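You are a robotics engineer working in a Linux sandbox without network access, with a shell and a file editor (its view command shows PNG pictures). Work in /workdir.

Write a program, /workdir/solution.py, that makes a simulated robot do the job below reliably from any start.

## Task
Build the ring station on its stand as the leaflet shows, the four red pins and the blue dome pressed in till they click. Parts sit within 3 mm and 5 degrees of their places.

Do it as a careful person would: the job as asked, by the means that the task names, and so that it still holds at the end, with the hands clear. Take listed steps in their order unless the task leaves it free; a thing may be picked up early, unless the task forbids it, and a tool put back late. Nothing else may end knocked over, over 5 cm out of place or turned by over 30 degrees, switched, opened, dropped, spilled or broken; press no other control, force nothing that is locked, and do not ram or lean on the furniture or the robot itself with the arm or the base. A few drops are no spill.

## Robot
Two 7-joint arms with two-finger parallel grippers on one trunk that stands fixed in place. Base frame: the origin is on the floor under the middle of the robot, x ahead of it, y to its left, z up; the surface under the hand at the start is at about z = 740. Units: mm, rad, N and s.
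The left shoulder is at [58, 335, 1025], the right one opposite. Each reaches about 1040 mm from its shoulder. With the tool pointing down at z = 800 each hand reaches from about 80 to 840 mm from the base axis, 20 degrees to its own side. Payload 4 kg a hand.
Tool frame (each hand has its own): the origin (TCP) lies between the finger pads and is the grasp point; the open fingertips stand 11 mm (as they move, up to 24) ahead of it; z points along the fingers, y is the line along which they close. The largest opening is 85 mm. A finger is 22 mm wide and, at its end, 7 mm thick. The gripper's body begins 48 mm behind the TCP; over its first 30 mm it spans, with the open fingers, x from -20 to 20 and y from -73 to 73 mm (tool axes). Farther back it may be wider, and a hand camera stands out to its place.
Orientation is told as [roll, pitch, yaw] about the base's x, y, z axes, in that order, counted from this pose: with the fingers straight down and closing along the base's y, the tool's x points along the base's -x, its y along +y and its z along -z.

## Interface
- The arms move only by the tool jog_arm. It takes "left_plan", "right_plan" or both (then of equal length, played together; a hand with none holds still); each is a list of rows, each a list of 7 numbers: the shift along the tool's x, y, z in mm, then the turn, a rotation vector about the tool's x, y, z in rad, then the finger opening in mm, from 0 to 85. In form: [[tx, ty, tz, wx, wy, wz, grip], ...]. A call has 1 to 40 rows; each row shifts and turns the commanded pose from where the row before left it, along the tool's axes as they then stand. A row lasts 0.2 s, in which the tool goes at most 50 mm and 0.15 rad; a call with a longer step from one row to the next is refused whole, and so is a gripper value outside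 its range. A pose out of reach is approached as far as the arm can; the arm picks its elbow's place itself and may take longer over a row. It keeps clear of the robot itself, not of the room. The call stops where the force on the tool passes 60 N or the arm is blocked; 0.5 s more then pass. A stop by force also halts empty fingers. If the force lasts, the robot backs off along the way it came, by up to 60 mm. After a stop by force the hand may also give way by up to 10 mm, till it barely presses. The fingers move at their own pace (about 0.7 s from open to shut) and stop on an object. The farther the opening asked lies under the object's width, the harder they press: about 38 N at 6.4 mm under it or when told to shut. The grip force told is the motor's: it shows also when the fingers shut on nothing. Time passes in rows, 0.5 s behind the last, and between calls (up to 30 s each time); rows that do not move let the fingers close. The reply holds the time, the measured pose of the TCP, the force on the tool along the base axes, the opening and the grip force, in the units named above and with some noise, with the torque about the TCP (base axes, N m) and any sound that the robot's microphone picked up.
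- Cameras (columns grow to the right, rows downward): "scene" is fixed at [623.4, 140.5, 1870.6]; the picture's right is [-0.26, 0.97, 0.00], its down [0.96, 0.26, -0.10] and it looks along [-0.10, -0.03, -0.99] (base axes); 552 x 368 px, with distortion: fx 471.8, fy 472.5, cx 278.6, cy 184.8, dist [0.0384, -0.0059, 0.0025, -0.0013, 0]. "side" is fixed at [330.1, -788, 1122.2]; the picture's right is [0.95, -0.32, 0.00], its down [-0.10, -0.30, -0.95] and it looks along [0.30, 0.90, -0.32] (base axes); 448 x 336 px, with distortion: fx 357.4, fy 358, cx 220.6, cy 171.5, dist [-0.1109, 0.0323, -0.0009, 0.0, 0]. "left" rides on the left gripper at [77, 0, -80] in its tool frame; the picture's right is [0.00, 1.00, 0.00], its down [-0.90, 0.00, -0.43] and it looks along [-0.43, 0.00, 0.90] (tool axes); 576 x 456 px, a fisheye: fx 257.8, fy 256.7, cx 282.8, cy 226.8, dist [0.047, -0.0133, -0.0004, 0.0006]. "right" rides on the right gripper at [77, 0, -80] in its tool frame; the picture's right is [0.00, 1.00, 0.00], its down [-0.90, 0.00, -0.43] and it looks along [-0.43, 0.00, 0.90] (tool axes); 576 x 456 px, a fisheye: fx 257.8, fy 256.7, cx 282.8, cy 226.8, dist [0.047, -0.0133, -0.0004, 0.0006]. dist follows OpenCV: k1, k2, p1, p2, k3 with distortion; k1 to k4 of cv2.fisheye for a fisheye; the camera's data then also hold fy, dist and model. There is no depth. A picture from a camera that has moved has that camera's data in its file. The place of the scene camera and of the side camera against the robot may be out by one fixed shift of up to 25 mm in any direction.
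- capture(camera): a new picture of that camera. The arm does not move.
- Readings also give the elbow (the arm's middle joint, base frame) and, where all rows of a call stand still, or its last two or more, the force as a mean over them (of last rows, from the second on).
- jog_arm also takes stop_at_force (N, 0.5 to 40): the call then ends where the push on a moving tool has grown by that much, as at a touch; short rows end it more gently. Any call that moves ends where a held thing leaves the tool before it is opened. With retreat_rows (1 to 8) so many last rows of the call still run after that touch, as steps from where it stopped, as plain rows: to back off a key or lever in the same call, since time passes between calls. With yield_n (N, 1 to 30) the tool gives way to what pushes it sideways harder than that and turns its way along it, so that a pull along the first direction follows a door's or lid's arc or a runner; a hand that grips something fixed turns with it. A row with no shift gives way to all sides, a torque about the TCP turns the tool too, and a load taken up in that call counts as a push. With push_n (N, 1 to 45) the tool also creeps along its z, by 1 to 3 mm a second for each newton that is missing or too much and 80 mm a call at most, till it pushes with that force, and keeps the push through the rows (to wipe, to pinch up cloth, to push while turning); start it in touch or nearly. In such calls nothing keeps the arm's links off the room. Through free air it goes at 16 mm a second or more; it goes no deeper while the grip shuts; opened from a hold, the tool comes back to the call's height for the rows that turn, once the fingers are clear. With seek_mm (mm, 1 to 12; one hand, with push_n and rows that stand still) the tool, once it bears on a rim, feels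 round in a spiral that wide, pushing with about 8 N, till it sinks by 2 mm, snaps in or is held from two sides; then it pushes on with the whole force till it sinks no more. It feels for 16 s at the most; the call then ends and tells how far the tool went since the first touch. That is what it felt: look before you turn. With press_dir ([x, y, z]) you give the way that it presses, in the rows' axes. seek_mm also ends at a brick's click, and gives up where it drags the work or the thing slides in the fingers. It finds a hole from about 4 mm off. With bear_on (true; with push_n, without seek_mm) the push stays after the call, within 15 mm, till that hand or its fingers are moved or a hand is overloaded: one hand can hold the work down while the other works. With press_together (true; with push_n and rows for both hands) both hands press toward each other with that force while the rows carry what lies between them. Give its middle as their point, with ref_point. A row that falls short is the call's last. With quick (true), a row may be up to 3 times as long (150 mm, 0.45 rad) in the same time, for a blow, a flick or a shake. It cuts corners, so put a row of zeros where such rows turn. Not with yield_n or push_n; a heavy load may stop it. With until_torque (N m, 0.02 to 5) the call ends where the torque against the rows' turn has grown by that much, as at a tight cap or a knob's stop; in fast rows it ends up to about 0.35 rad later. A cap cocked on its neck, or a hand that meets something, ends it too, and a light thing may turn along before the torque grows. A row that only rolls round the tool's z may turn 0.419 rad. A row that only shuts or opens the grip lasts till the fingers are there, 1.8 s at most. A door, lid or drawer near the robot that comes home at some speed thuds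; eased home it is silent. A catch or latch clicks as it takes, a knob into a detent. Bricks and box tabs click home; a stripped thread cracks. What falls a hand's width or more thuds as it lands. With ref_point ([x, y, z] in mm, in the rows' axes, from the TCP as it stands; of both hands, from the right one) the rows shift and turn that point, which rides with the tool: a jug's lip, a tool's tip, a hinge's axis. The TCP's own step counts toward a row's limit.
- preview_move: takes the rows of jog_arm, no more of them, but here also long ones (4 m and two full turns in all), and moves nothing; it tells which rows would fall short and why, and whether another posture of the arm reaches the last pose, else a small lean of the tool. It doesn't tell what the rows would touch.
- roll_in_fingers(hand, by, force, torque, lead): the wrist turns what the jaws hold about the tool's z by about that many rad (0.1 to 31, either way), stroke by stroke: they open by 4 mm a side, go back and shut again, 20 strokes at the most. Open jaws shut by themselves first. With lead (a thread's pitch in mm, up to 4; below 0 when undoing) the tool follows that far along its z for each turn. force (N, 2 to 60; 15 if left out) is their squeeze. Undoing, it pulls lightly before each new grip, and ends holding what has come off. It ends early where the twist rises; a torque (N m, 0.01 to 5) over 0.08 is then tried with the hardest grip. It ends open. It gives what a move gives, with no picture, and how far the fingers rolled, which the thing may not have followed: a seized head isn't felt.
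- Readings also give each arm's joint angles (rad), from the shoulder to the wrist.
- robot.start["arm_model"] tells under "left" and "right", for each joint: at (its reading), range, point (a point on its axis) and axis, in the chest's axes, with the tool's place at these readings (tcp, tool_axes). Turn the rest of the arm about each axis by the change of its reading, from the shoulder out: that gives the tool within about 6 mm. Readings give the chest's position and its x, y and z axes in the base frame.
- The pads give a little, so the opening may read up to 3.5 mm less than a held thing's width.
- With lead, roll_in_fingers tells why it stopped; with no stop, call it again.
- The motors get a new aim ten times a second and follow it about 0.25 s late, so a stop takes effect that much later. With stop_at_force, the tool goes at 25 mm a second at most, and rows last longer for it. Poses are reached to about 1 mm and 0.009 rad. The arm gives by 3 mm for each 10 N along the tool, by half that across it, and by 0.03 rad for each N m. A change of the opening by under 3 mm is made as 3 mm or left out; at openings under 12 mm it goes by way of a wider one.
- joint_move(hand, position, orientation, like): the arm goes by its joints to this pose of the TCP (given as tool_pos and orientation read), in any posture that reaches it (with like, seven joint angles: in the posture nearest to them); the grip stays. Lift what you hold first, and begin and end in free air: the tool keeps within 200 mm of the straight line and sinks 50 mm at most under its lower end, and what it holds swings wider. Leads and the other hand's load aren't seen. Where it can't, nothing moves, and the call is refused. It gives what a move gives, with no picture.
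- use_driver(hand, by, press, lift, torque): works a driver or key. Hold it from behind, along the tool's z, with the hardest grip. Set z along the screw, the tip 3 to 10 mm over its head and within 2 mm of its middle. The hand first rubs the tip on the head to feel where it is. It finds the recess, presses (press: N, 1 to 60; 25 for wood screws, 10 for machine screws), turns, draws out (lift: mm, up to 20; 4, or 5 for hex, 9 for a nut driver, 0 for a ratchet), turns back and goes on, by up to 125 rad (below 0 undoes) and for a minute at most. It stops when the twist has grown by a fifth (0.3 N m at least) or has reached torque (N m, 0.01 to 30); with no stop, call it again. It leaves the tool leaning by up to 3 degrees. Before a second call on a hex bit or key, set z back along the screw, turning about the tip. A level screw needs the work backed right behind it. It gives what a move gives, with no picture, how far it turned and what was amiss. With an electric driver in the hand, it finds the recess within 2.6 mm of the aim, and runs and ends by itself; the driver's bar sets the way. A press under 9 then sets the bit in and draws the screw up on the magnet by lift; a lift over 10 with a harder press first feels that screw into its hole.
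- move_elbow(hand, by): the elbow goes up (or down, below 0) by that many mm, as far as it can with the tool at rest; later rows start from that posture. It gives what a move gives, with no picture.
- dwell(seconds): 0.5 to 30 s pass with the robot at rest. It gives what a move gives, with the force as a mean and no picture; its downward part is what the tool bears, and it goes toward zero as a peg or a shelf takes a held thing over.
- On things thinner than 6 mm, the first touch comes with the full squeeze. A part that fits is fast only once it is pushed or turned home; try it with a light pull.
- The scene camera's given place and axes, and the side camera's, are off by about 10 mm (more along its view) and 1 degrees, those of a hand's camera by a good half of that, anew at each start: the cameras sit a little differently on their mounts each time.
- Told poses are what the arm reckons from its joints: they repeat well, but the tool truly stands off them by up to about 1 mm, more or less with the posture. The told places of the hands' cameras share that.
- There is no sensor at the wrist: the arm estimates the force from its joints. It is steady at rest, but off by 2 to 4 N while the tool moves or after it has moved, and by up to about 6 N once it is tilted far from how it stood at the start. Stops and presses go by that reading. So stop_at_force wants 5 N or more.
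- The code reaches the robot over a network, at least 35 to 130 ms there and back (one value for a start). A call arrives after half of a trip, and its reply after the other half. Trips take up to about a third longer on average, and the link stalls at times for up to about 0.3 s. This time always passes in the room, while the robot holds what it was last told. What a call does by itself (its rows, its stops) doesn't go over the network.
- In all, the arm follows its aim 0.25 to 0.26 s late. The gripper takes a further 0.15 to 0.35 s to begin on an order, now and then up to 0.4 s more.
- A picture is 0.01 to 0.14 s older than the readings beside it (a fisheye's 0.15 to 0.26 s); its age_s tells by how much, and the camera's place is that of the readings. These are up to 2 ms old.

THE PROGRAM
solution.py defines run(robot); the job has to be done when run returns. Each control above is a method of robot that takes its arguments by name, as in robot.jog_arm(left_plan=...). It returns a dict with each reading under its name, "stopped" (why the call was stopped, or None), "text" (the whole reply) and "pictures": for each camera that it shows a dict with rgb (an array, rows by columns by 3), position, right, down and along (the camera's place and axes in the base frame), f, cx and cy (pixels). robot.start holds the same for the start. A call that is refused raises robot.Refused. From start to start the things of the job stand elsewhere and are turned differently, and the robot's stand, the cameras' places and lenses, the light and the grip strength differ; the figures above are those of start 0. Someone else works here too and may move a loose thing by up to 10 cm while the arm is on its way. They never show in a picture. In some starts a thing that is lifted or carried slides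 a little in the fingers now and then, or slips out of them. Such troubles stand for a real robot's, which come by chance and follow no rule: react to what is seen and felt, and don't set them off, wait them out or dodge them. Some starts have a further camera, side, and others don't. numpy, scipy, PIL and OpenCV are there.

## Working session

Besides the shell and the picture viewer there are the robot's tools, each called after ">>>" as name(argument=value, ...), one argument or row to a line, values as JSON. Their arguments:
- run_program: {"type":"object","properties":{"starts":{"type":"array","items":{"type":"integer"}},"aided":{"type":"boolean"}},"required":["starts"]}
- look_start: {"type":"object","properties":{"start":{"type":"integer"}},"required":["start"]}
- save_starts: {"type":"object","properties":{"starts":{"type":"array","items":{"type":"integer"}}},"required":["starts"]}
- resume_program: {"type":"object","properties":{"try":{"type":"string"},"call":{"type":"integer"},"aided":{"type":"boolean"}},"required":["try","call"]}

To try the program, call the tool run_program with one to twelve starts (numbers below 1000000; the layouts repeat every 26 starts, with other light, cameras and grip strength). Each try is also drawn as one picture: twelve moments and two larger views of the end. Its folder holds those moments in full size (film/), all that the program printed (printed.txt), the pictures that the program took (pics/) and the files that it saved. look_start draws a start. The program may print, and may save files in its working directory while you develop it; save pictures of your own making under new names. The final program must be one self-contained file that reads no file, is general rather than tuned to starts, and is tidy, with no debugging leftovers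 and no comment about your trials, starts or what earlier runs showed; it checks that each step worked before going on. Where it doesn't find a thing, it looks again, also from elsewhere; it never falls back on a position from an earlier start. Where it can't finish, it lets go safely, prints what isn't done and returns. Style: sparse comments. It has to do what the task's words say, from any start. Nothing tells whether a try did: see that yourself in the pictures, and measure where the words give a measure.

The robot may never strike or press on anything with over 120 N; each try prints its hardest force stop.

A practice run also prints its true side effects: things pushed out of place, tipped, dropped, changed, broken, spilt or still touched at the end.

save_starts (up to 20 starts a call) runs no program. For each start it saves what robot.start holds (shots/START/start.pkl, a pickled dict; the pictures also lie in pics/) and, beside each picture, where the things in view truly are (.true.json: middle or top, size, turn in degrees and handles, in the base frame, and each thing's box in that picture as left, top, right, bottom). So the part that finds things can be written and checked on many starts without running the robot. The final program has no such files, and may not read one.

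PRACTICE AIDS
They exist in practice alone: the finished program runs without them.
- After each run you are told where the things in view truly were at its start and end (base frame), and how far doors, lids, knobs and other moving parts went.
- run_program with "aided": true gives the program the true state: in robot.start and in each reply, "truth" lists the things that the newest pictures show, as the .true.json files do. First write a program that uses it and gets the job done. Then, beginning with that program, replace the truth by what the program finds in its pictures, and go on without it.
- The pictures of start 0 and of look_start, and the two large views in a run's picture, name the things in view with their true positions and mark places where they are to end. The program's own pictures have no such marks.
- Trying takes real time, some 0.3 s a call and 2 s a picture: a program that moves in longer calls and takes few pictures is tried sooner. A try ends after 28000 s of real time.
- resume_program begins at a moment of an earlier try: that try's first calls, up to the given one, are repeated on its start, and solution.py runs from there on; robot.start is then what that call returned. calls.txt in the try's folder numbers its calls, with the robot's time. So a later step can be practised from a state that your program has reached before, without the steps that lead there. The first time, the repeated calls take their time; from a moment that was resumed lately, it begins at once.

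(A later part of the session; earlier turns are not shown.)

```bash
cd /workdir; ls; ls src runs; wc -l src/*.py; cat src/a_base.py src/b_arm.py
```

```text
base.py
devlib.py
geo1.py
geo2.py
geo3.py
geo4.py
geo5.py
geo6.py
geolib.py
mont.py
pics
runs
shots
solution.py
src
start0
tr.py
v
runs:
003_start0
004_start0
005_start0
006_start3
007_start3
008_start1

src:
a_base.py
b_arm.py
c_shape.py
d_view.py
dev.py
e_kit.py
g_cell.py
   80 src/a_base.py
  129 src/b_arm.py
   86 src/c_shape.py
  112 src/d_view.py
    5 src/dev.py
  100 src/e_kit.py
   80 src/g_cell.py
  592 total
"""Builds the ring station: grey ring, white ring, pins, spoke cross, drum, dome."""
import itertools

import cv2
import numpy as np
from scipy.optimize import least_squares
from scipy.spatial.transform import Rotation

X, Y, Z = np.eye(3)
DOWN = np.diag([-1.0, 1.0, -1.0])
TURN = 2 * np.pi


class Trouble(Exception):
    """A step did not work."""


# ---------------------------------------------------------------- poses

def unit(v):
    v = np.asarray(v, float)
    return v / np.maximum(np.linalg.norm(v, axis=-1, keepdims=True), 1e-12)


def rot(v):
    return cv2.Rodrigues(np.asarray(v, float))[0]


def rotvec(R):
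    return Rotation.from_matrix(R).as_rotvec()


def pose(p=(0, 0, 0), R=np.eye(3)):
    T = np.eye(4)
    T[:3, :3], T[:3, 3] = R, p
    return T


def spin(v):
    return pose(R=rot(v))


def inv(T):
    return pose(-T[:3, :3].T @ T[:3, 3], T[:3, :3].T)


def carry(T, points):
    return np.asarray(points, float) @ T[:3, :3].T + T[:3, 3]


def nudged(T, d):
    """T shifted by d[:3] and turned by d[3:] about its origin, in the outer axes."""
    return pose(T[:3, 3] + d[:3], rot(d[3:6]) @ T[:3, :3])


def offset(A, B):
    return np.r_[B[:3, 3] - A[:3, 3], rotvec(B[:3, :3] @ A[:3, :3].T)]


def raised(T, dz):
    return pose(dz * Z) @ T


def heading(v):
    return np.arctan2(v[1], v[0])


def wrap(a, period=TURN):
    return (a + period / 2) % period - period / 2


def polar(radius, angle, z=0.0):
    radius, angle, z = np.broadcast_arrays(radius, angle, z)
    return np.stack([radius * np.cos(angle), radius * np.sin(angle), z], -1).astype(float)


def hand_pose(p, yaw=0.0, lean=(0, 0, 0)):
    return pose(p, rot(lean) @ rot(yaw * Z) @ DOWN)


# ---------------------------------------------------------------- arms

class Chain:
    """Kinematics of one arm."""

    def __init__(self, model, chest):
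        self.at = np.array(model["at"])
        self.limit = np.array(model["range"])
        self.point = np.array(model["point"]) + chest
        self.axis = unit(model["axis"])
        self.tool = pose(np.array(model["tcp"]) + chest, np.array(model["tool_axes"]).T)
        self.shoulder, elbow, wrist = self.point[[1, 3, 5]]
        self.span = np.linalg.norm(elbow - self.shoulder) + np.linalg.norm(wrist - elbow)
        self.wrist = carry(inv(self.tool), wrist)

    def forward(self, q):
        R, t, axes, points = np.eye(3), np.zeros(3), [], []
        for axis, point, angle in zip(self.axis, self.point, q - self.at):
            axes.append(R @ axis)
            points.append(R @ point + t)
            step = rot(axes[-1] * angle)
            R, t = step @ R, step @ (t - points[-1]) + points[-1]
        T = pose(t, R) @ self.tool
        return T, np.vstack([np.cross(axes, T[:3, 3] - np.array(points)).T, np.transpose(axes)])

    def slack(self, T):
        """How much farther the wrist could go from the shoulder."""
        return self.span - np.linalg.norm(carry(T, self.wrist) - self.shoulder)

    def solve(self, T, swivel):
        q = np.array([0, 0.8, swivel, 1.2, 0, 1.1, 0])
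        q[0] = heading(carry(T, self.wrist) - self.shoulder) * self.axis[0, 2]
        now, J = self.forward(q)
        q[6] = offset(now, T)[3:] @ J[3:, 6]
        free, weight = [0, 1, 3, 4, 5, 6], np.array([1, 1, 1, 200, 200, 200])
        for _ in range(40):
            now, J = self.forward(q)
            miss = offset(now, T) * weight
            if np.abs(miss).max() < 0.1:
                return wrap(q)
            J = J[:, free] * weight[:, None]
            step = np.linalg.solve(J.T @ J + 20 * np.eye(6), J.T @ miss)
            q[free] += step / max(1, np.abs(step).max() / 0.4)
            q[3] = max(q[3], 0.1)
        return None

    def posture(self, T):
        """Joint angles for T with the elbow high and room left in every joint."""
        if self.slack(T) < 4:
            return None
        for swivel in (0, -0.35, 0.35, -0.7):
            q = self.solve(T, swivel)
            if q is not None and (q > self.limit[:, 0] + 0.12).all() \
                    and (q < self.limit[:, 1] - 0.12).all() and abs(q[6]) < 2.8:
                return q
        return None


class Arm:
    def __init__(self, robot, side):
        self.robot, self.side = robot, side
        self.sign = 1 if side == "left" else -1
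        start = robot.start
        self.chain = Chain(start["arm_model"][side], np.array(start["chest position"]))
        self.mount = np.eye(4)
        self.grip = 85.0
        self.read(start)
        self.aim = self.at.copy()

    def read(self, reply):
        def value(name):
            return np.array(reply[f"{self.side}_{name}"], float)
        turn = Rotation.from_euler("xyz", value("orientation")).as_matrix()
        self.at = pose(value("tool_pos"), turn @ DOWN)
        self.force, self.q = value("contact_force"), value("joint angles")
        self.opening, self.squeeze = float(value("opening")), float(value("gripper_force"))
        self.text = reply["text"]

    def jog(self, rows, **options):
        reply = self.robot.jog_arm(**{self.side + "_plan": rows}, **options)
        self.read(reply)
        return reply

    def line(self, T, step=40.0, rest=0, **options):
        """Straight move; returns False if it was stopped or fell short."""
        d = offset(self.aim, T)
        turn = self.aim[:3, :3].T @ d[3:]
        n = int(max(1, np.ceil(np.linalg.norm(d[:3]) / step), np.ceil(np.linalg.norm(turn) / 0.12)))
        n = min(n, 40 - rest)
        rows = [[*((self.aim[:3, :3] @ rot(turn * i / n)).T @ d[:3] / n), *(turn / n), self.grip]
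                for i in range(n)] + [[0] * 6 + [self.grip]] * rest
        reply = self.jog(np.array(rows, float).tolist(), **options)
        if reply["stopped"] or "out of reach" in self.text:
            along = unit(d[:3])
            gone = (self.at[:3, 3] - self.aim[:3, 3]) @ along
            self.aim = nudged(self.aim, np.r_[along * gone, d[3:] * gone / max(np.linalg.norm(d[:3]), 1e-6)])
            if np.abs(offset(self.aim, self.at) / [3, 3, 3, 0.02, 0.02, 0.02]).max() > 1:
                self.aim = self.at.copy()
            return False
        self.aim = T.copy()
        return True

    def shift(self, v, **options):
        return self.line(pose(v) @ self.aim, **options)

    def swing(self, T):
        """Move through free air by the joints."""
        q = self.chain.posture(T)
        if q is None:
            raise Trouble("out of reach")
        angles = Rotation.from_matrix(T[:3, :3] @ DOWN).as_euler("xyz")
        try:
            self.read(self.robot.joint_move(hand=self.side, position=T[:3, 3].tolist(),
                                            orientation=angles.tolist(), like=q.tolist()))
        except self.robot.Refused as why:
            raise Trouble(f"move refused: {why}")
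        self.aim = T.copy()
        if np.linalg.norm(offset(T, self.at)[:3]) > 6:
            self.aim = self.at.copy()
            raise Trouble("move stopped")

    def fingers(self, opening):
        self.grip = float(np.clip(opening, 0, 85))
        self.jog([[0.0] * 6 + [self.grip]] * 2)

    def pause(self, seconds=0.5):
        self.read(self.robot.dwell(seconds=seconds))
```

```bash
cd /workdir; cat src/c_shape.py src/d_view.py
```

```text
# ---------------------------------------------------------------- shapes

def spaced(a, b, gap):
    """Middles of the pieces of the line a-b."""
    a, b = np.asarray(a, float), np.asarray(b, float)
    n = max(1, round(np.linalg.norm(b - a) / gap))
    return a + np.outer((np.arange(n) + 0.5) / n, b - a)


def circle(radius, n, start=0.0, end=TURN):
    return polar(radius, np.linspace(start, end, n + 1))[:, :2]


def rectangle(x, y):
    return np.array([[-x, -y], [x, -y], [x, y], [-x, y]]) / 2


class Shape:
    """Edge samples (place, direction, both faces' normals, is it sharp) and surface points."""

    def __init__(self, gap=2.0):
        self.gap = gap
        self.edges, self.skin = np.zeros((0, 13)), np.zeros((0, 3))

    def edge(self, places, direction, first, second, sharp):
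        columns = np.broadcast_arrays(places, direction, first, second)
        self.edges = np.vstack([self.edges, np.c_[(*columns, np.full(len(places), sharp))]])

    def ring(self, at, radius, first, second):
        angle = np.linspace(0, TURN, max(12, round(TURN * radius / self.gap)), endpoint=False)
        self.edge(at + polar(radius, angle), polar(1, angle + TURN / 4),
                  polar(first[0], angle, first[1]), polar(second[0], angle, second[1]), True)
        return self

    def hole(self, at, radius):
        return self.ring(np.array(at, float), radius, (0, 1), (0, 1))

    def lathe(self, profile, at=(0, 0, 0), facets=36):
        """Solid of revolution; the profile (radius, height) runs upward along the outside."""
        profile, at = np.array(profile, float), np.array(at, float)
        ways = unit(np.diff(profile, axis=0))
        normals = ways[:, ::-1] * [1, -1]
        angle = np.linspace(0, TURN, facets, endpoint=False)
        for i, (way, normal) in enumerate(zip(ways, normals)):
            if i and way @ ways[i - 1] < 0.5:
                self.ring(at + profile[i, 1] * Z, profile[i, 0], normals[i - 1], normal)
            for r, z in spaced(profile[i], profile[i + 1], self.gap):
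                around = np.linspace(0, TURN, int(TURN * r / self.gap) + 3)
                self.skin = np.vstack([self.skin, at + polar(r, around, z)])
                if normal[0] > 0.05:
                    self.edge(at + polar(r, angle, z), polar(way[0], angle, way[1]),
                              polar(normal[0], angle - np.pi / facets, normal[1]),
                              polar(normal[0], angle + np.pi / facets, normal[1]), False)
        return self

    def prism(self, outline, low, high):
        """Upright prism over a counter-clockwise outline."""
        corners = np.c_[outline, np.zeros(len(outline))]
        ways = unit(np.roll(corners, -1, 0) - corners)
        normals = np.cross(ways, Z)
        levels = np.linspace(low, high, int((high - low) / self.gap) + 2)
        skin = [self.skin]
        for i, corner in enumerate(corners):
            places = spaced(corner, corners[(i + 1) % len(corners)], self.gap)
            self.edge(places + high * Z, ways[i], normals[i], Z, True)
            self.edge(places + low * Z, ways[i], normals[i], -Z, True)
            if ways[i] @ ways[i - 1] < 0.8:
                self.edge(spaced(corner + low * Z, corner + high * Z, self.gap), Z,
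                          normals[i - 1], normals[i], True)
            skin += [places + level * Z for level in levels]
        grid = itertools.product(*(np.arange(a, b, self.gap) for a, b in zip(outline.min(0), outline.max(0))))
        border = outline.astype(np.float32)
        face = np.array([(*p, 0) for p in grid if cv2.pointPolygonTest(border, p, False) >= 0])
        self.skin = np.vstack(skin + [face + high * Z, face + low * Z])
        return self

    def seen_from(self, eye):
        edges = self.edges
        toward = unit(eye - edges[:, :3])
        first, second = (toward * edges[:, 6:9]).sum(1), (toward * edges[:, 9:12]).sum(1)
        outline = first * second < 0
        crease = (edges[:, 12] > 0) & (first > 0) & (second > 0)
        keep = outline | crease
        return edges[keep, :3], edges[keep, 3:6], outline[keep]


# ---------------------------------------------------------------- pictures

class View:
    """A hand camera's picture, with the camera's pose."""

    def __init__(self, picture, mount=np.eye(4)):
        axes = np.column_stack([picture[name] for name in ("right", "down", "along")])
        self.told = pose(picture["position"], Rotation.from_matrix(axes).as_matrix())
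        self.pose = self.told @ mount
        self.focal = np.array([picture["f"], picture["fy"]])
        self.centre = np.array([picture["cx"], picture["cy"]])
        self.lens = np.r_[np.array(picture["dist"])[::-1], 1]
        self.rgb = cv2.GaussianBlur(picture["rgb"].astype(np.float32), (0, 0), 0.7)
        self.size = np.array(self.rgb.shape[1::-1])
        self.depth = np.full(self.size[::-1] // 2 + 1, 1e4, np.float32)
        light = cv2.GaussianBlur(self.rgb.mean(2), (0, 0), 5)[..., None] + 25
        mixed = self.rgb @ np.float32([[0.3, 0.7, 0.4], [0.5, -0.7, 0.4], [0.2, 0, -0.8]])
        self.slopes = [cv2.Sobel(mixed, -1, *way, scale=0.125) / light for way in ((1, 0), (0, 1))]

    def project(self, points):
        p = carry(inv(self.pose), points)
        radius = np.hypot(p[..., 0], p[..., 1]) + 1e-9
        angle = np.arctan2(radius, p[..., 2])
        bent = angle * np.polyval(self.lens, np.minimum(angle, 1.5) ** 2)
        return p[..., :2] * (bent / radius)[..., None] * self.focal + self.centre

    def rays(self, pixels):
        p = (np.asarray(pixels, float) - self.centre) / self.focal
        angle = bent = np.linalg.norm(p, axis=-1, keepdims=True) + 1e-9
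        for _ in range(6):
            angle = bent / np.polyval(self.lens, angle ** 2)
        return np.concatenate([p / bent * np.sin(angle), np.cos(angle)], -1) @ self.pose[:3, :3].T

    def framed(self, pixels):
        inside = ((pixels > 3) & (pixels < self.size - 4)).all(-1)
        return inside & (np.linalg.norm(pixels - self.centre, axis=-1) < 0.485 * self.size[0])

    def depths(self, points, spread=3):
        """Coarse depth picture of surface points."""
        pixels = self.project(points)
        keep = ((pixels > 0) & (pixels < self.size)).all(1)
        column, row = (pixels[keep] // 2).astype(int).T
        depth = np.full_like(self.depth, 1e4)
        np.minimum.at(depth, (row, column), np.linalg.norm(points[keep] - self.pose[:3, 3], axis=1))
        return cv2.erode(depth, np.ones((spread, spread), np.uint8))

    def cover(self, points, spread=3):
        self.depth = np.minimum(self.depth, self.depths(points, spread))

    def sees(self, points, depth=None):
        pixels = self.project(points)
        cell = (np.clip(pixels, 0, self.size - 1) // 2).astype(int)
        nearest = (self.depth if depth is None else depth)[cell[..., 1], cell[..., 0]]
        return self.framed(pixels) & (np.linalg.norm(points - self.pose[:3, 3], axis=-1) < nearest + 9)

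    def edges(self, shape, T, reach):
        """For each visible edge sample: the picture's edges across it, and how the pose moves it."""
        places, ways, outline = shape.seen_from(carry(inv(T), self.pose[:3, 3]))
        places, ways = carry(T, places), ways @ T[:3, :3].T
        keep = self.sees(places, np.minimum(self.depth, self.depths(carry(T, shape.skin))))
        keep &= np.abs((unit(places - self.pose[:3, 3]) * ways).sum(1)) < 0.95
        if keep.sum() < 3:
            return None
        places, ways, pixels = places[keep], ways[keep], self.project(places[keep])
        moves = np.stack([self.project(places + 0.1 * axis) - pixels for axis in np.eye(3)], -1) * 10
        along = unit(np.einsum("nij,nj->ni", moves, ways))
        across = along[:, ::-1] * [1, -1]
        push = np.einsum("ni,nij->nj", across, moves)
        steps = np.arange(-reach, reach + 1.0)
        line = pixels[:, None] + steps[:, None] * across[:, None]
        du, dv = (sample(slope, line) for slope in self.slopes)
        strong, astray = (np.linalg.norm(du * way[:, None, :1] + dv * way[:, None, 1:], axis=2)
                          for way in (across, along))
        before, middle, after = strong[:, :-2], strong[:, 1:-1], strong[:, 2:]
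        peak = (middle > before) & (middle >= after) & (middle > 1.5 * astray[:, 1:-1])
        found = steps[1:-1] + np.clip((before - after) / (2 * (before + after - 2 * middle) - 1e-9), -0.5, 0.5)
        worth = peak * middle ** 2 / (middle ** 2 + 0.035 ** 2)
        best = np.argsort(-worth, axis=1)[:, :4]
        return (np.c_[push, np.cross(places - T[:3, 3], push)], np.take_along_axis(found, best, 1),
                np.take_along_axis(worth, best, 1), outline[keep], carry(inv(T), places))


def sample(image, pixels):
    pixels = np.float32(pixels)
    return cv2.remap(image, pixels[..., 0], pixels[..., 1], cv2.INTER_LINEAR, borderMode=cv2.BORDER_REPLICATE)


class Fit:
    """Pose of a shape from its edges in some views, near a guess with the given spread."""

    def __init__(self, views, shape, guess, spread, reaches=(6, 4), start=None):
        self.pose, self.score, self.count = guess if start is None else start, 0.0, 0
        prior = np.diag(np.asarray(spread, float) ** -2) if np.ndim(spread) == 1 else spread
        self.firmness = prior
        for reach in reaches:
            found = [edges for edges in (view.edges(shape, self.pose, reach) for view in views) if edges]
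            if not found:
                self.score = 0.0
                return
            J, where, worth, outline, _ = (np.concatenate(part) for part in zip(*found))
            away, step = offset(guess, self.pose), np.zeros(6)
            for width in np.geomspace(reach / 2.5, 0.7, 14):
                miss = where - (J @ step)[:, None]
                vote = worth * np.exp(-0.5 * (miss / width) ** 2)
                weight = 0.4 * vote / (vote.sum(1, keepdims=True) + 0.3) / max(width, 1) ** 2
                self.firmness = J.T @ (J * weight.sum(1, keepdims=True)) + prior
                step += np.linalg.solve(self.firmness, J.T @ (weight * miss).sum(1) - prior @ (away + step))
            self.pose = nudged(self.pose, step)
            hits = (worth * np.exp(-0.5 * (miss / 0.9) ** 2)).max(1)
            self.score, self.count = float(np.average(hits, weights=1 + outline)), len(hits)
```

```bash
cd /workdir; cat src/e_kit.py src/g_cell.py; cat src/dev.py; cat devlib.py geolib.py tr.py mont.py
```

```text
# ---------------------------------------------------------------- the kit
# Heights are in the stand's frame, whose origin is the middle of the plate's top.

BRICK, RING, SOCKET = 12.8, 80.0, np.radians(34)
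BOARD, TABLE, SEAT, POST_TIP, STUD_TIP = -12.8, -21.8, 19.2, 46.2, 65.6
PIN_SHAFT, PIN_HEAD, DRUM_HIGH, DOME_HIGH = 33.0, 13.0, 25.6, 22.6
BOARD_MIDDLE, BOARD_HALF = np.array([5.0, 0.0]), np.array([150.0, 420.0])
QUARTERS = np.arange(4) * TURN / 4


def stand_shape():
    shape = Shape().prism(rectangle(192, 192), BOARD, 0)
    for angle in (np.arange(8) + 0.5) * TURN / 8:
        shape.lathe([(7.8, 0), (7.8, SEAT), (2.4, SEAT), (2.4, POST_TIP - 2), (1.6, POST_TIP), (0, POST_TIP)],
                    polar(RING, angle), 24)
    for at in polar(RING, QUARTERS + SOCKET):
        shape.lathe([(7.9, 0), (7.9, SEAT), (0, SEAT)], at, 24).hole(at + SEAT * Z, 2.5)
    shape.lathe([(11.9, 0), (11.9, SEAT), (0, SEAT)]).prism(rectangle(7.8, 7.8), SEAT, 57.3)
    return shape.lathe([(2.4, 57.3), (2.4, STUD_TIP - 1), (1.5, STUD_TIP), (0, STUD_TIP)], facets=24)


def beam_shape(pin_hole):
    half = np.radians(44.8)
    outline = np.vstack([circle(88, 60, -half, half), circle(72, 54, half, -half)])
    shape = Shape().prism(outline - [RING, 0], 0, BRICK)
    for at in polar(RING, [-TURN / 16, TURN / 16, pin_hole], BRICK):
        shape.hole(at - RING * X, 2.75)
    return shape


def cross_shape():
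    arm = np.array([[11, -11, 0], [11, -7.9, 0], [68, -7.9, 0], [68, 7.9, 0], [11, 7.9, 0]])
    shape = Shape().prism(np.vstack([arm @ rot(a * Z).T for a in QUARTERS])[:, :2], 0, BRICK)
    for turn in (rot(a * Z) for a in QUARTERS):
        shape.edge(spaced([4.4, -4.4, BRICK], [4.4, 4.4, BRICK], 1) @ turn.T, turn @ Y, Z, Z, True)
    return shape


def drum_shape():
    return Shape(1.5).lathe([(0, 0), (20, 0), (20, DRUM_HIGH), (0, DRUM_HIGH)], facets=48).hole(DRUM_HIGH * Z, 6.2)


def dome_shape():
    cap = circle(1, 11, 0, TURN / 4) * [15.8, 11.4] + [0, DOME_HIGH - 11.4]
    return Shape(1.5).lathe([(0, 0), (15.8, 0), *cap], facets=48)


def pin_shape():
    return Shape(1.2).lathe([(0, -PIN_SHAFT), (1.3, -PIN_SHAFT), (2.5, 2.6 - PIN_SHAFT), (2.5, 0),
                             (7, 0), (7, PIN_HEAD), (0, PIN_HEAD)])


def scenery():
    """Surface points of the pin block and the leaflet."""
    block = Shape(3).prism(rectangle(92, 92) + [75, -335], BOARD, 23).skin
    leaflet = Shape(5).prism(rectangle(345, 424) + [172, 0], -2, 0).skin
    return block, carry(pose([158, 0, -18], rot(-0.955 * Y)), leaflet)


# ---------------------------------------------------------------- the gripper

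CAMERA = pose([77, 0, -80], np.column_stack([Y, unit([-0.902, 0, -0.4316]), unit([-0.4316, 0, 0.902])]))


def fingertip(opening):
    return np.sqrt(57 ** 2 - (opening / 2 - 6.3) ** 2) - 33


def finger_boxes(opening):
    tip, side = fingertip(opening), opening / 2
    one = np.array([[-11, side, tip - 38, 11, side + 7.5, tip],
                    [-8, side + 7, tip - 38, 8, side + 13, tip - 9],
                    [-14, side + 1, tip - 62, 14, side + 32, tip - 39],
                    [-20, side, -60, 20, side + 16, tip - 42],
                    [-20, 0, -85, 20, max(66, side + 31), -48]])
    return np.vstack([one, one[:, [0, 4, 2, 3, 1, 5]] * [1, -1, 1, 1, -1, 1]])


def hand_boxes(opening):
    return np.vstack([finger_boxes(opening), [[-38, -45, -140, 38, 45, -72], [-48, -48, -330, 88, 48, -138],
                                              [58, -16, -108, 102, 16, -68], [-62, -25, -125, -30, 25, -80]]])


def box_points(boxes, gap):
    points = []
    for box in boxes:
        ticks = [np.linspace(a, b, int((b - a) / gap) + 2) for a, b in zip(box[:3], box[3:])]
        grid = np.stack(np.meshgrid(*ticks), -1).reshape(-1, 3)
        points.append(grid[((grid == box[:3]) | (grid == box[3:])).any(1)])
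    return np.vstack(points)


def gap_to(boxes, points):
    """Least distance from the boxes to the points."""
    if not len(points):
        return np.inf
    beyond = np.maximum(boxes[:, None, :3] - points, points - boxes[:, None, 3:])
    return (np.linalg.norm(np.maximum(beyond, 0), axis=2) + np.minimum(beyond.max(2), 0)).min()


# ---------------------------------------------------------------- the work cell

class Cell:
    """Both arms, the stand, and what is known to lie around."""

    def __init__(self, robot):
        self.robot = robot
        self.arms = [Arm(robot, "left"), Arm(robot, "right")]
        self.shape, self.stand = stand_shape(), None
        self.block, self.leaflet = scenery()

    def snap(self, arm):
        arm.pause()
        view = View(self.robot.capture(camera=arm.side)["pictures"][arm.side], arm.mount)
        view.tool = view.told @ inv(CAMERA)
        view.cover(carry(view.tool, box_points(finger_boxes(max(arm.opening, 0)), 1.5)), 3)
        return view

    def find_stand(self, view):
        """The stand in one view, by its four red sockets."""
        red, green, blue = np.moveaxis(view.rgb, 2, 0)
        mask = (red > 2 * green + 5) & (red > 2 * blue) & (red > 50)
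        _, _, stats, middles = cv2.connectedComponentsWithStats(np.uint8(mask))
        rays = view.rays(middles[1:][stats[1:, 4] > 12].reshape(-1, 2))
        rays = rays[rays[:, 2] < -0.3]
        eye, rays = view.pose[:3, 3], rays / -rays[:, 2:]
        guesses = []
        for a, b in itertools.permutations(rays, 2):
            height = RING * np.sqrt(2) / np.linalg.norm(b - a)
            middle = (a + b) / 2 + np.cross(Z, b - a) / 2
            yaw = wrap(heading(a - middle) - SOCKET, TURN / 4)
            sockets = middle * height + polar(RING, QUARTERS + SOCKET + yaw)
            miss = np.linalg.norm(sockets[:, None] - rays * height, axis=2).min(1)
            if abs(eye[2] - height - 775) < 45 and (miss < 10).sum() >= 3:
                guesses.append((np.minimum(miss, 12).sum(), pose(eye + middle * height - 13 * Z, rot(yaw * Z))))
        guesses.sort(key=lambda guess: guess[0])
        fits = [Fit([view], self.shape, T, [6, 6, 8, 0.02, 0.02, 0.04], (12, 7, 4, 3)) for _, T in guesses[:5]]
        best = max(fits, key=lambda fit: fit.score, default=None)
        return best if best and best.score > 0.45 else None

    def reachable(self, arm, T, slack=15):
        """T, drawn toward the shoulder till the arm can take it."""
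        back = unit((arm.chain.shoulder - carry(T, arm.chain.wrist)) * [1, 1, 0])
        while arm.chain.slack(T) < slack and abs(T[2, 3] - 900) < 300:
            T = pose(5 * back) @ T
        return T

    def park(self, arm):
        arm.swing(hand_pose([330, 450 * arm.sign, 980], wrap(heading(-arm.aim[:3, 0]) + 2.4) - 2.4))

    def calibrate(self, arm):
        """Finds how the camera truly sits on the hand, from several views of the stand."""
        seen = []
        middle = self.stand[:3, 3]
        lean = np.cross(Z, unit((arm.chain.shoulder - middle) * [1, 1, 0]))
        for yaw, tilt in [(0, 0.4), (-1.3, 0), (-2.6, 0.4), (-3.9, 0), (-2, 0.25), (-0.6, 0), (-3.3, 0.25)]:
            T = hand_pose(middle + 135 * Z + polar(15, yaw), yaw, tilt * lean)
            arm.swing(self.reachable(arm, T))
            view = self.snap(arm)
            fit = self.find_stand(view)
            if fit:
                seen.append((view, inv(view.pose) @ fit.pose))
            if len(seen) < 4:
                continue

            def misses(x):
                mount, stand = nudged(np.eye(4), x[:6]), nudged(self.stand, x[6:])
                return np.ravel([offset(stand, view.told @ mount @ relative) / [0.3, 0.3, 0.3, 0.002, 0.002, 0.002]
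                                 for view, relative in seen])
            answer = least_squares(misses, np.zeros(12), loss="soft_l1", x_scale=[1, 1, 1, 0.01, 0.01, 0.01] * 2)
            print('calib', arm.side, answer.x.round(3), np.abs(answer.fun).max().round(1))  # DEV
            if np.sort(np.abs(answer.fun).reshape(-1, 6).max(1))[3] < 2.5:
                arm.mount = nudged(np.eye(4), answer.x[:6])
                self.stand = arm.stand = nudged(self.stand, answer.x[6:])
                for view, _ in seen:
                    view.pose = view.told @ arm.mount
                return [view for view, _ in seen]
        raise Trouble(f"the {arm.side} camera could not be calibrated")


import pickle
def savepic(shots,a,name,extra=None):
    r=a.robot.capture(camera=a.side);p=r['pictures'][a.side]
    shots[name]=dict(pic=p,at=a.at.copy(),aim=a.aim.copy(),side=a.side,opening=a.opening,q=a.q,truth=r.get('truth'),extra=extra)
    cv2.imwrite(name+'.png',p['rgb'][...,::-1])
import pickle,glob,json,sys,os,time
def load(*names):
    g={}
    for n in names: exec(compile(open('/workdir/src/'+n+'.py').read(),n,'exec'),g)
    return g
def overlay(g,view,items,scale=3,crop=None,gam=0.7,all=False):
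    np,cv2=g['np'],g['cv2']
    im=(255*(np.clip(view.rgb,0,255)/255)**gam).astype(np.uint8)[...,::-1]
    im=cv2.resize(im,None,fx=scale,fy=scale,interpolation=cv2.INTER_CUBIC)
    pts=[]
    for sh,T in items:
        e=view.edges(sh,T,3)
        if e is None: continue
        px=view.project(g['carry'](T,e[4]));hit=(e[2]*np.exp(-.5*(e[1]/.9)**2)).max(1);pts.append(px)
        for p,h in zip((px+.5)*scale-.5,hit):
            cv2.circle(im,(int(p[0]*16),int(p[1]*16)),14,(0,255,0) if h>.4 else (255,0,255),-1,cv2.LINE_AA,4)
    if crop and pts:
        p=np.vstack(pts);c=(p.min(0)+p.max(0))/2*scale;w,h=crop
        x=int(np.clip(c[0]-w/2,0,im.shape[1]-w));y=int(np.clip(c[1]-h/2,0,im.shape[0]-h));im=im[y:y+h,x:x+w]
    return im
def tile(ims,cols,out):
    import numpy as np,cv2
    h=max(i.shape[0] for i in ims);w=max(i.shape[1] for i in ims);rows=(len(ims)+cols-1)//cols
    M=np.zeros((rows*h,cols*w,3),np.uint8)
    for k,i in enumerate(ims): M[k//cols*h:k//cols*h+i.shape[0],k%cols*w:k%cols*w+i.shape[1]]=i
    cv2.imwrite(out,M)
from devlib import *
g=load('a_base','c_shape','d_view');globals().update(g)
from scipy.spatial import cKDTree
np.set_printoptions(suppress=True,precision=2,linewidth=150)
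def refine(build,P,free,views,poses,iters=4,spread=[50,50,50,1,1,1],reach=4,prior=1.0,bloat=False):
    for it in range(iters):
        sh=build(P);tree=cKDTree(sh.edges[:,:3]);D=[]
        for k in free:
            for eps in (1e-3,-1e-3,1e-5):
                e=build({**P,k:P[k]+eps}).edges
                if len(e)==len(sh.edges):break
            D.append((e[:,:3]-sh.edges[:,:3])/eps)
        D=np.stack(D,-1);n=len(free);H=np.eye(n)/prior**2;b=np.zeros(n);sc=[]
        for i,vs in enumerate(views):
            f=Fit(vs,sh,poses[i],spread,(reach,3));poses[i]=f.pose;sc.append(f.score)
            AA=[];ww=[];rr=[]
            for v in vs:
                e=v.edges(sh,f.pose,4)
                if e is None: continue
                J,where,worth,_,loc=e
                vote=worth*np.exp(-.5*(where/(1.5 if it<iters//2 else 0.9))**2);w=vote.sum(1)/(vote.sum(1)+.3);r=(vote*where).sum(1)/(vote.sum(1)+1e-9)
                idx=tree.query(loc)[1];G=np.einsum('ni,nik->nk',J[:,:3]@f.pose[:3,:3],D[idx])
                AA.append(np.c_[J,G]);ww.append(w);rr.append(r)
            A=np.vstack(AA);w=np.concatenate(ww);r=np.concatenate(rr)
            M=A.T@(A*w[:,None]);m=A.T@(w*r);M[:6,:6]+=np.diag(np.array(spread,float)**-2)
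            K=M[6:,:6]@np.linalg.inv(M[:6,:6]);H+=M[6:,6:]-K@M[:6,6:];b+=m[6:]-K@m[:6]
        d=np.linalg.solve(H,b)
        for k,x in zip(free,d):P[k]+=x
    print('scores',np.array(sc));print({k:(round(float(P[k]),2),round(float(s),2)) for k,s in zip(free,np.sqrt(np.diag(np.linalg.inv(H))))})
    return P
def stand(p):
    s=Shape().prism(rectangle(p['w'],p['w']),-p['t'],0)
    h=p['h']
    for k in range(8):
        s.lathe([(p['rp'],0),(p['rp'],h),(p['r'],h),(p['r'],p['tip']-p['cone']),(p['rt'],p['tip']),(0,p['tip'])],polar(80,np.radians(22.5+45*k)),24)
    for k in range(4):
        at=polar(p['Rs'],np.radians(p['a']+90*k))
        s.lathe([(p['rs'],0),(p['rs'],p['hs']),(0,p['hs'])],at,24).hole(at+p['hs']*Z,p['rh'])
    s.lathe([(p['rc'],0),(p['rc'],p['hc']),(0,p['hc'])])
    s.prism(rectangle(p['q'],p['q']),p['hc'],p['hq'])
    s.lathe([(p['rr'],p['hq']),(p['rr'],p['top']-1),(1.5,p['top']),(0,p['top'])],facets=24)
    return s
import json,glob,pickle,numpy as np
def truth(s):
    out=[]
    for f in sorted(glob.glob(f'shots/{s}/pics/*.true.json')):
        for t in json.load(open(f))['things']:
            if not any(o['name']==t['name'] and o['centre']==t['centre'] for o in out): out.append(t)
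    return out
def start(s): return pickle.load(open(f'shots/{s}/start.pkl','rb'))
if __name__=='__main__':
  for s in range(26):
    T=truth(s);d=start(s)
    print('==',s,d['left_tool_pos'],d['right_tool_pos'],d['left_orientation'],list(d['pictures']),len(T))
    for n in ['project board','grey curved beam','white curved beam','spoke cross','striped drum','red pin','blue dome']:
        print('  ',n[:7],' | '.join('%d,%d,%d y%d t%d'%(*t['centre'],t['yaw'],t['tilt']) for t in T if t['name']==n))
import sys,cv2,numpy as np
def mont(files,out,cols,scale=1):
    ims=[cv2.imread(f) for f in files]
    ims=[cv2.resize(i,None,fx=scale,fy=scale,interpolation=cv2.INTER_CUBIC) for i in ims]
    h=max(i.shape[0] for i in ims);w=max(i.shape[1] for i in ims)
    rows=(len(ims)+cols-1)//cols
    M=np.zeros((rows*h,cols*w,3),np.uint8)
    for k,i in enumerate(ims):
        M[(k//cols)*h:(k//cols)*h+i.shape[0],(k%cols)*w:(k%cols)*w+i.shape[1]]=i
        cv2.putText(M,files[k][-30:],((k%cols)*w+3,(k//cols)*h+12),0,0.4,(0,255,255),1)
    cv2.imwrite(out,M)
if __name__=='__main__':
    mont(sys.argv[4:],sys.argv[1],int(sys.argv[2]),float(sys.argv[3]))
```

```bash
cd /workdir; diff <(cat src/a_base.py src/b_arm.py src/c_shape.py src/d_view.py src/e_kit.py src/g_cell.py) solution.py; ls runs/008_start1 runs/008_start1/*/ | head -60; cat runs/008_start1/printed.txt | tail -20
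```

```text
587a588,627
> def run(robot):
>     import pickle,time
>     t0=time.time();cell=Cell(robot);data=[];raw=[]
>     cap=robot.capture
>     class W:
>         def __getattr__(s,n): return getattr(robot,n)
>         def capture(s,**k):
>             r=cap(**k);raw.append(r);return r
>     cell.robot=W()
>     snap0=cell.snap
>     def snap(arm,tag='calib'):
>         v=snap0(arm);r=raw[-1];data.append(dict(tag=tag,side=arm.side,pic=r['pictures'][arm.side],opening=arm.opening,truth=r.get('truth')));return v
>     cell.snap=snap
>     fits=[cell.find_stand(View(robot.start['pictures'][a.side])) for a in cell.arms]
>     cell.stand=max([f for f in fits if f],key=lambda f:f.score).pose
>     for a in cell.arms: cell.park(a)
>     things=[]
>     def note(tr):
>         if isinstance(tr,dict): tr=tr['things']
>         for t in tr or []:
>             if not any(np.linalg.norm(np.subtract(o['centre'],t['centre']))<5 for o in things): things.append(t)
>     note(robot.start['truth'])
>     for a in cell.arms:
>         cell.calibrate(a)
>         for p,yaw in [([690,200*a.sign,960],-3.14),([690,450*a.sign,960],-3.14),([470,430*a.sign,960],-0.0),([470,150*a.sign,960],0)]:
>             a.swing(cell.reachable(a,hand_pose(p,yaw)));snap(a,'survey');note(data[-1]['truth'])
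>         done=set()
>         for t in list(things):
>             c=np.array(t['centre'])
>             if t['name'] in('project board','ring stand') or (t['name'][0] in 'gs')!=(a.side=='left'):continue
>             if t['name'] in done and (t['tilt'] in(0,90) and c[0]<790):continue
>             done.add(t['name'])
>             for dy in (-45,45):
>                 T=cell.reachable(a,hand_pose([c[0]+5,c[1]+dy,865],0,(0,-0.3*(c[0]>740),0)))
>                 if dy<0:a.swing(T)
>                 else:a.line(T)
>                 snap(a,'close '+t['name'])
>         cell.park(a)
>     print(time.time()-t0,a.text.split('\n')[0])
>     pickle.dump(dict(data=data,mount={a.side:a.mount for a in cell.arms},stand={a.side:a.stand for a in cell.arms},things=things),open('data.pkl','wb'))
runs/008_start1:
calls.txt
film
film.png
pics
printed.txt
solution.py

runs/008_start1/film/:
00_0s.png
01_32s.png
02_48s.png
03_71s.png
04_84s.png
05_112s.png
06_119s.png
07_135s.png
08_172s.png
09_195s.png
10_209s.png
11_234s.png

runs/008_start1/pics/:
000_left.json
000_left.png
000_right.json
000_right.png
000_scene.json
000_scene.png
000_side.json
000_side.png
008_left.json
008_left.png
012_left.json
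012_left.png
016_left.json
016_left.png
020_left.json
020_left.png
023_left.json
023_left.png
027_left.json
027_left.png
031_left.json
031_left.png
035_left.json
035_left.png
038_left.json
038_left.png
042_left.json
042_left.png
045_left.json
045_left.png
048_left.json
048_left.png
052_left.json
052_left.png
055_left.json
055_left.png
059_left.json
calib left [-2.548e+00 -1.686e+00 -2.029e+00 -9.000e-03 -8.000e-03  3.000e-03
 -2.216e+00  2.330e+00 -8.863e+00  1.700e-02  1.400e-02  8.000e-03] 0.9
calib right [-6.128e+00 -7.110e-01  5.368e+00  1.000e-02  1.800e-02  3.000e-03
  7.430e-01  1.434e+00  7.270e-01  3.000e-03 -1.000e-03 -2.000e-03] 0.6
Traceback (most recent call last):
  File "solution.py", line 622, in run
    if dy<0:a.swing(T)
            ~~~~~~~^^^
  File "solution.py", line 190, in swing
    raise Trouble("out of reach")
<run_path>.Trouble: out of reach
```

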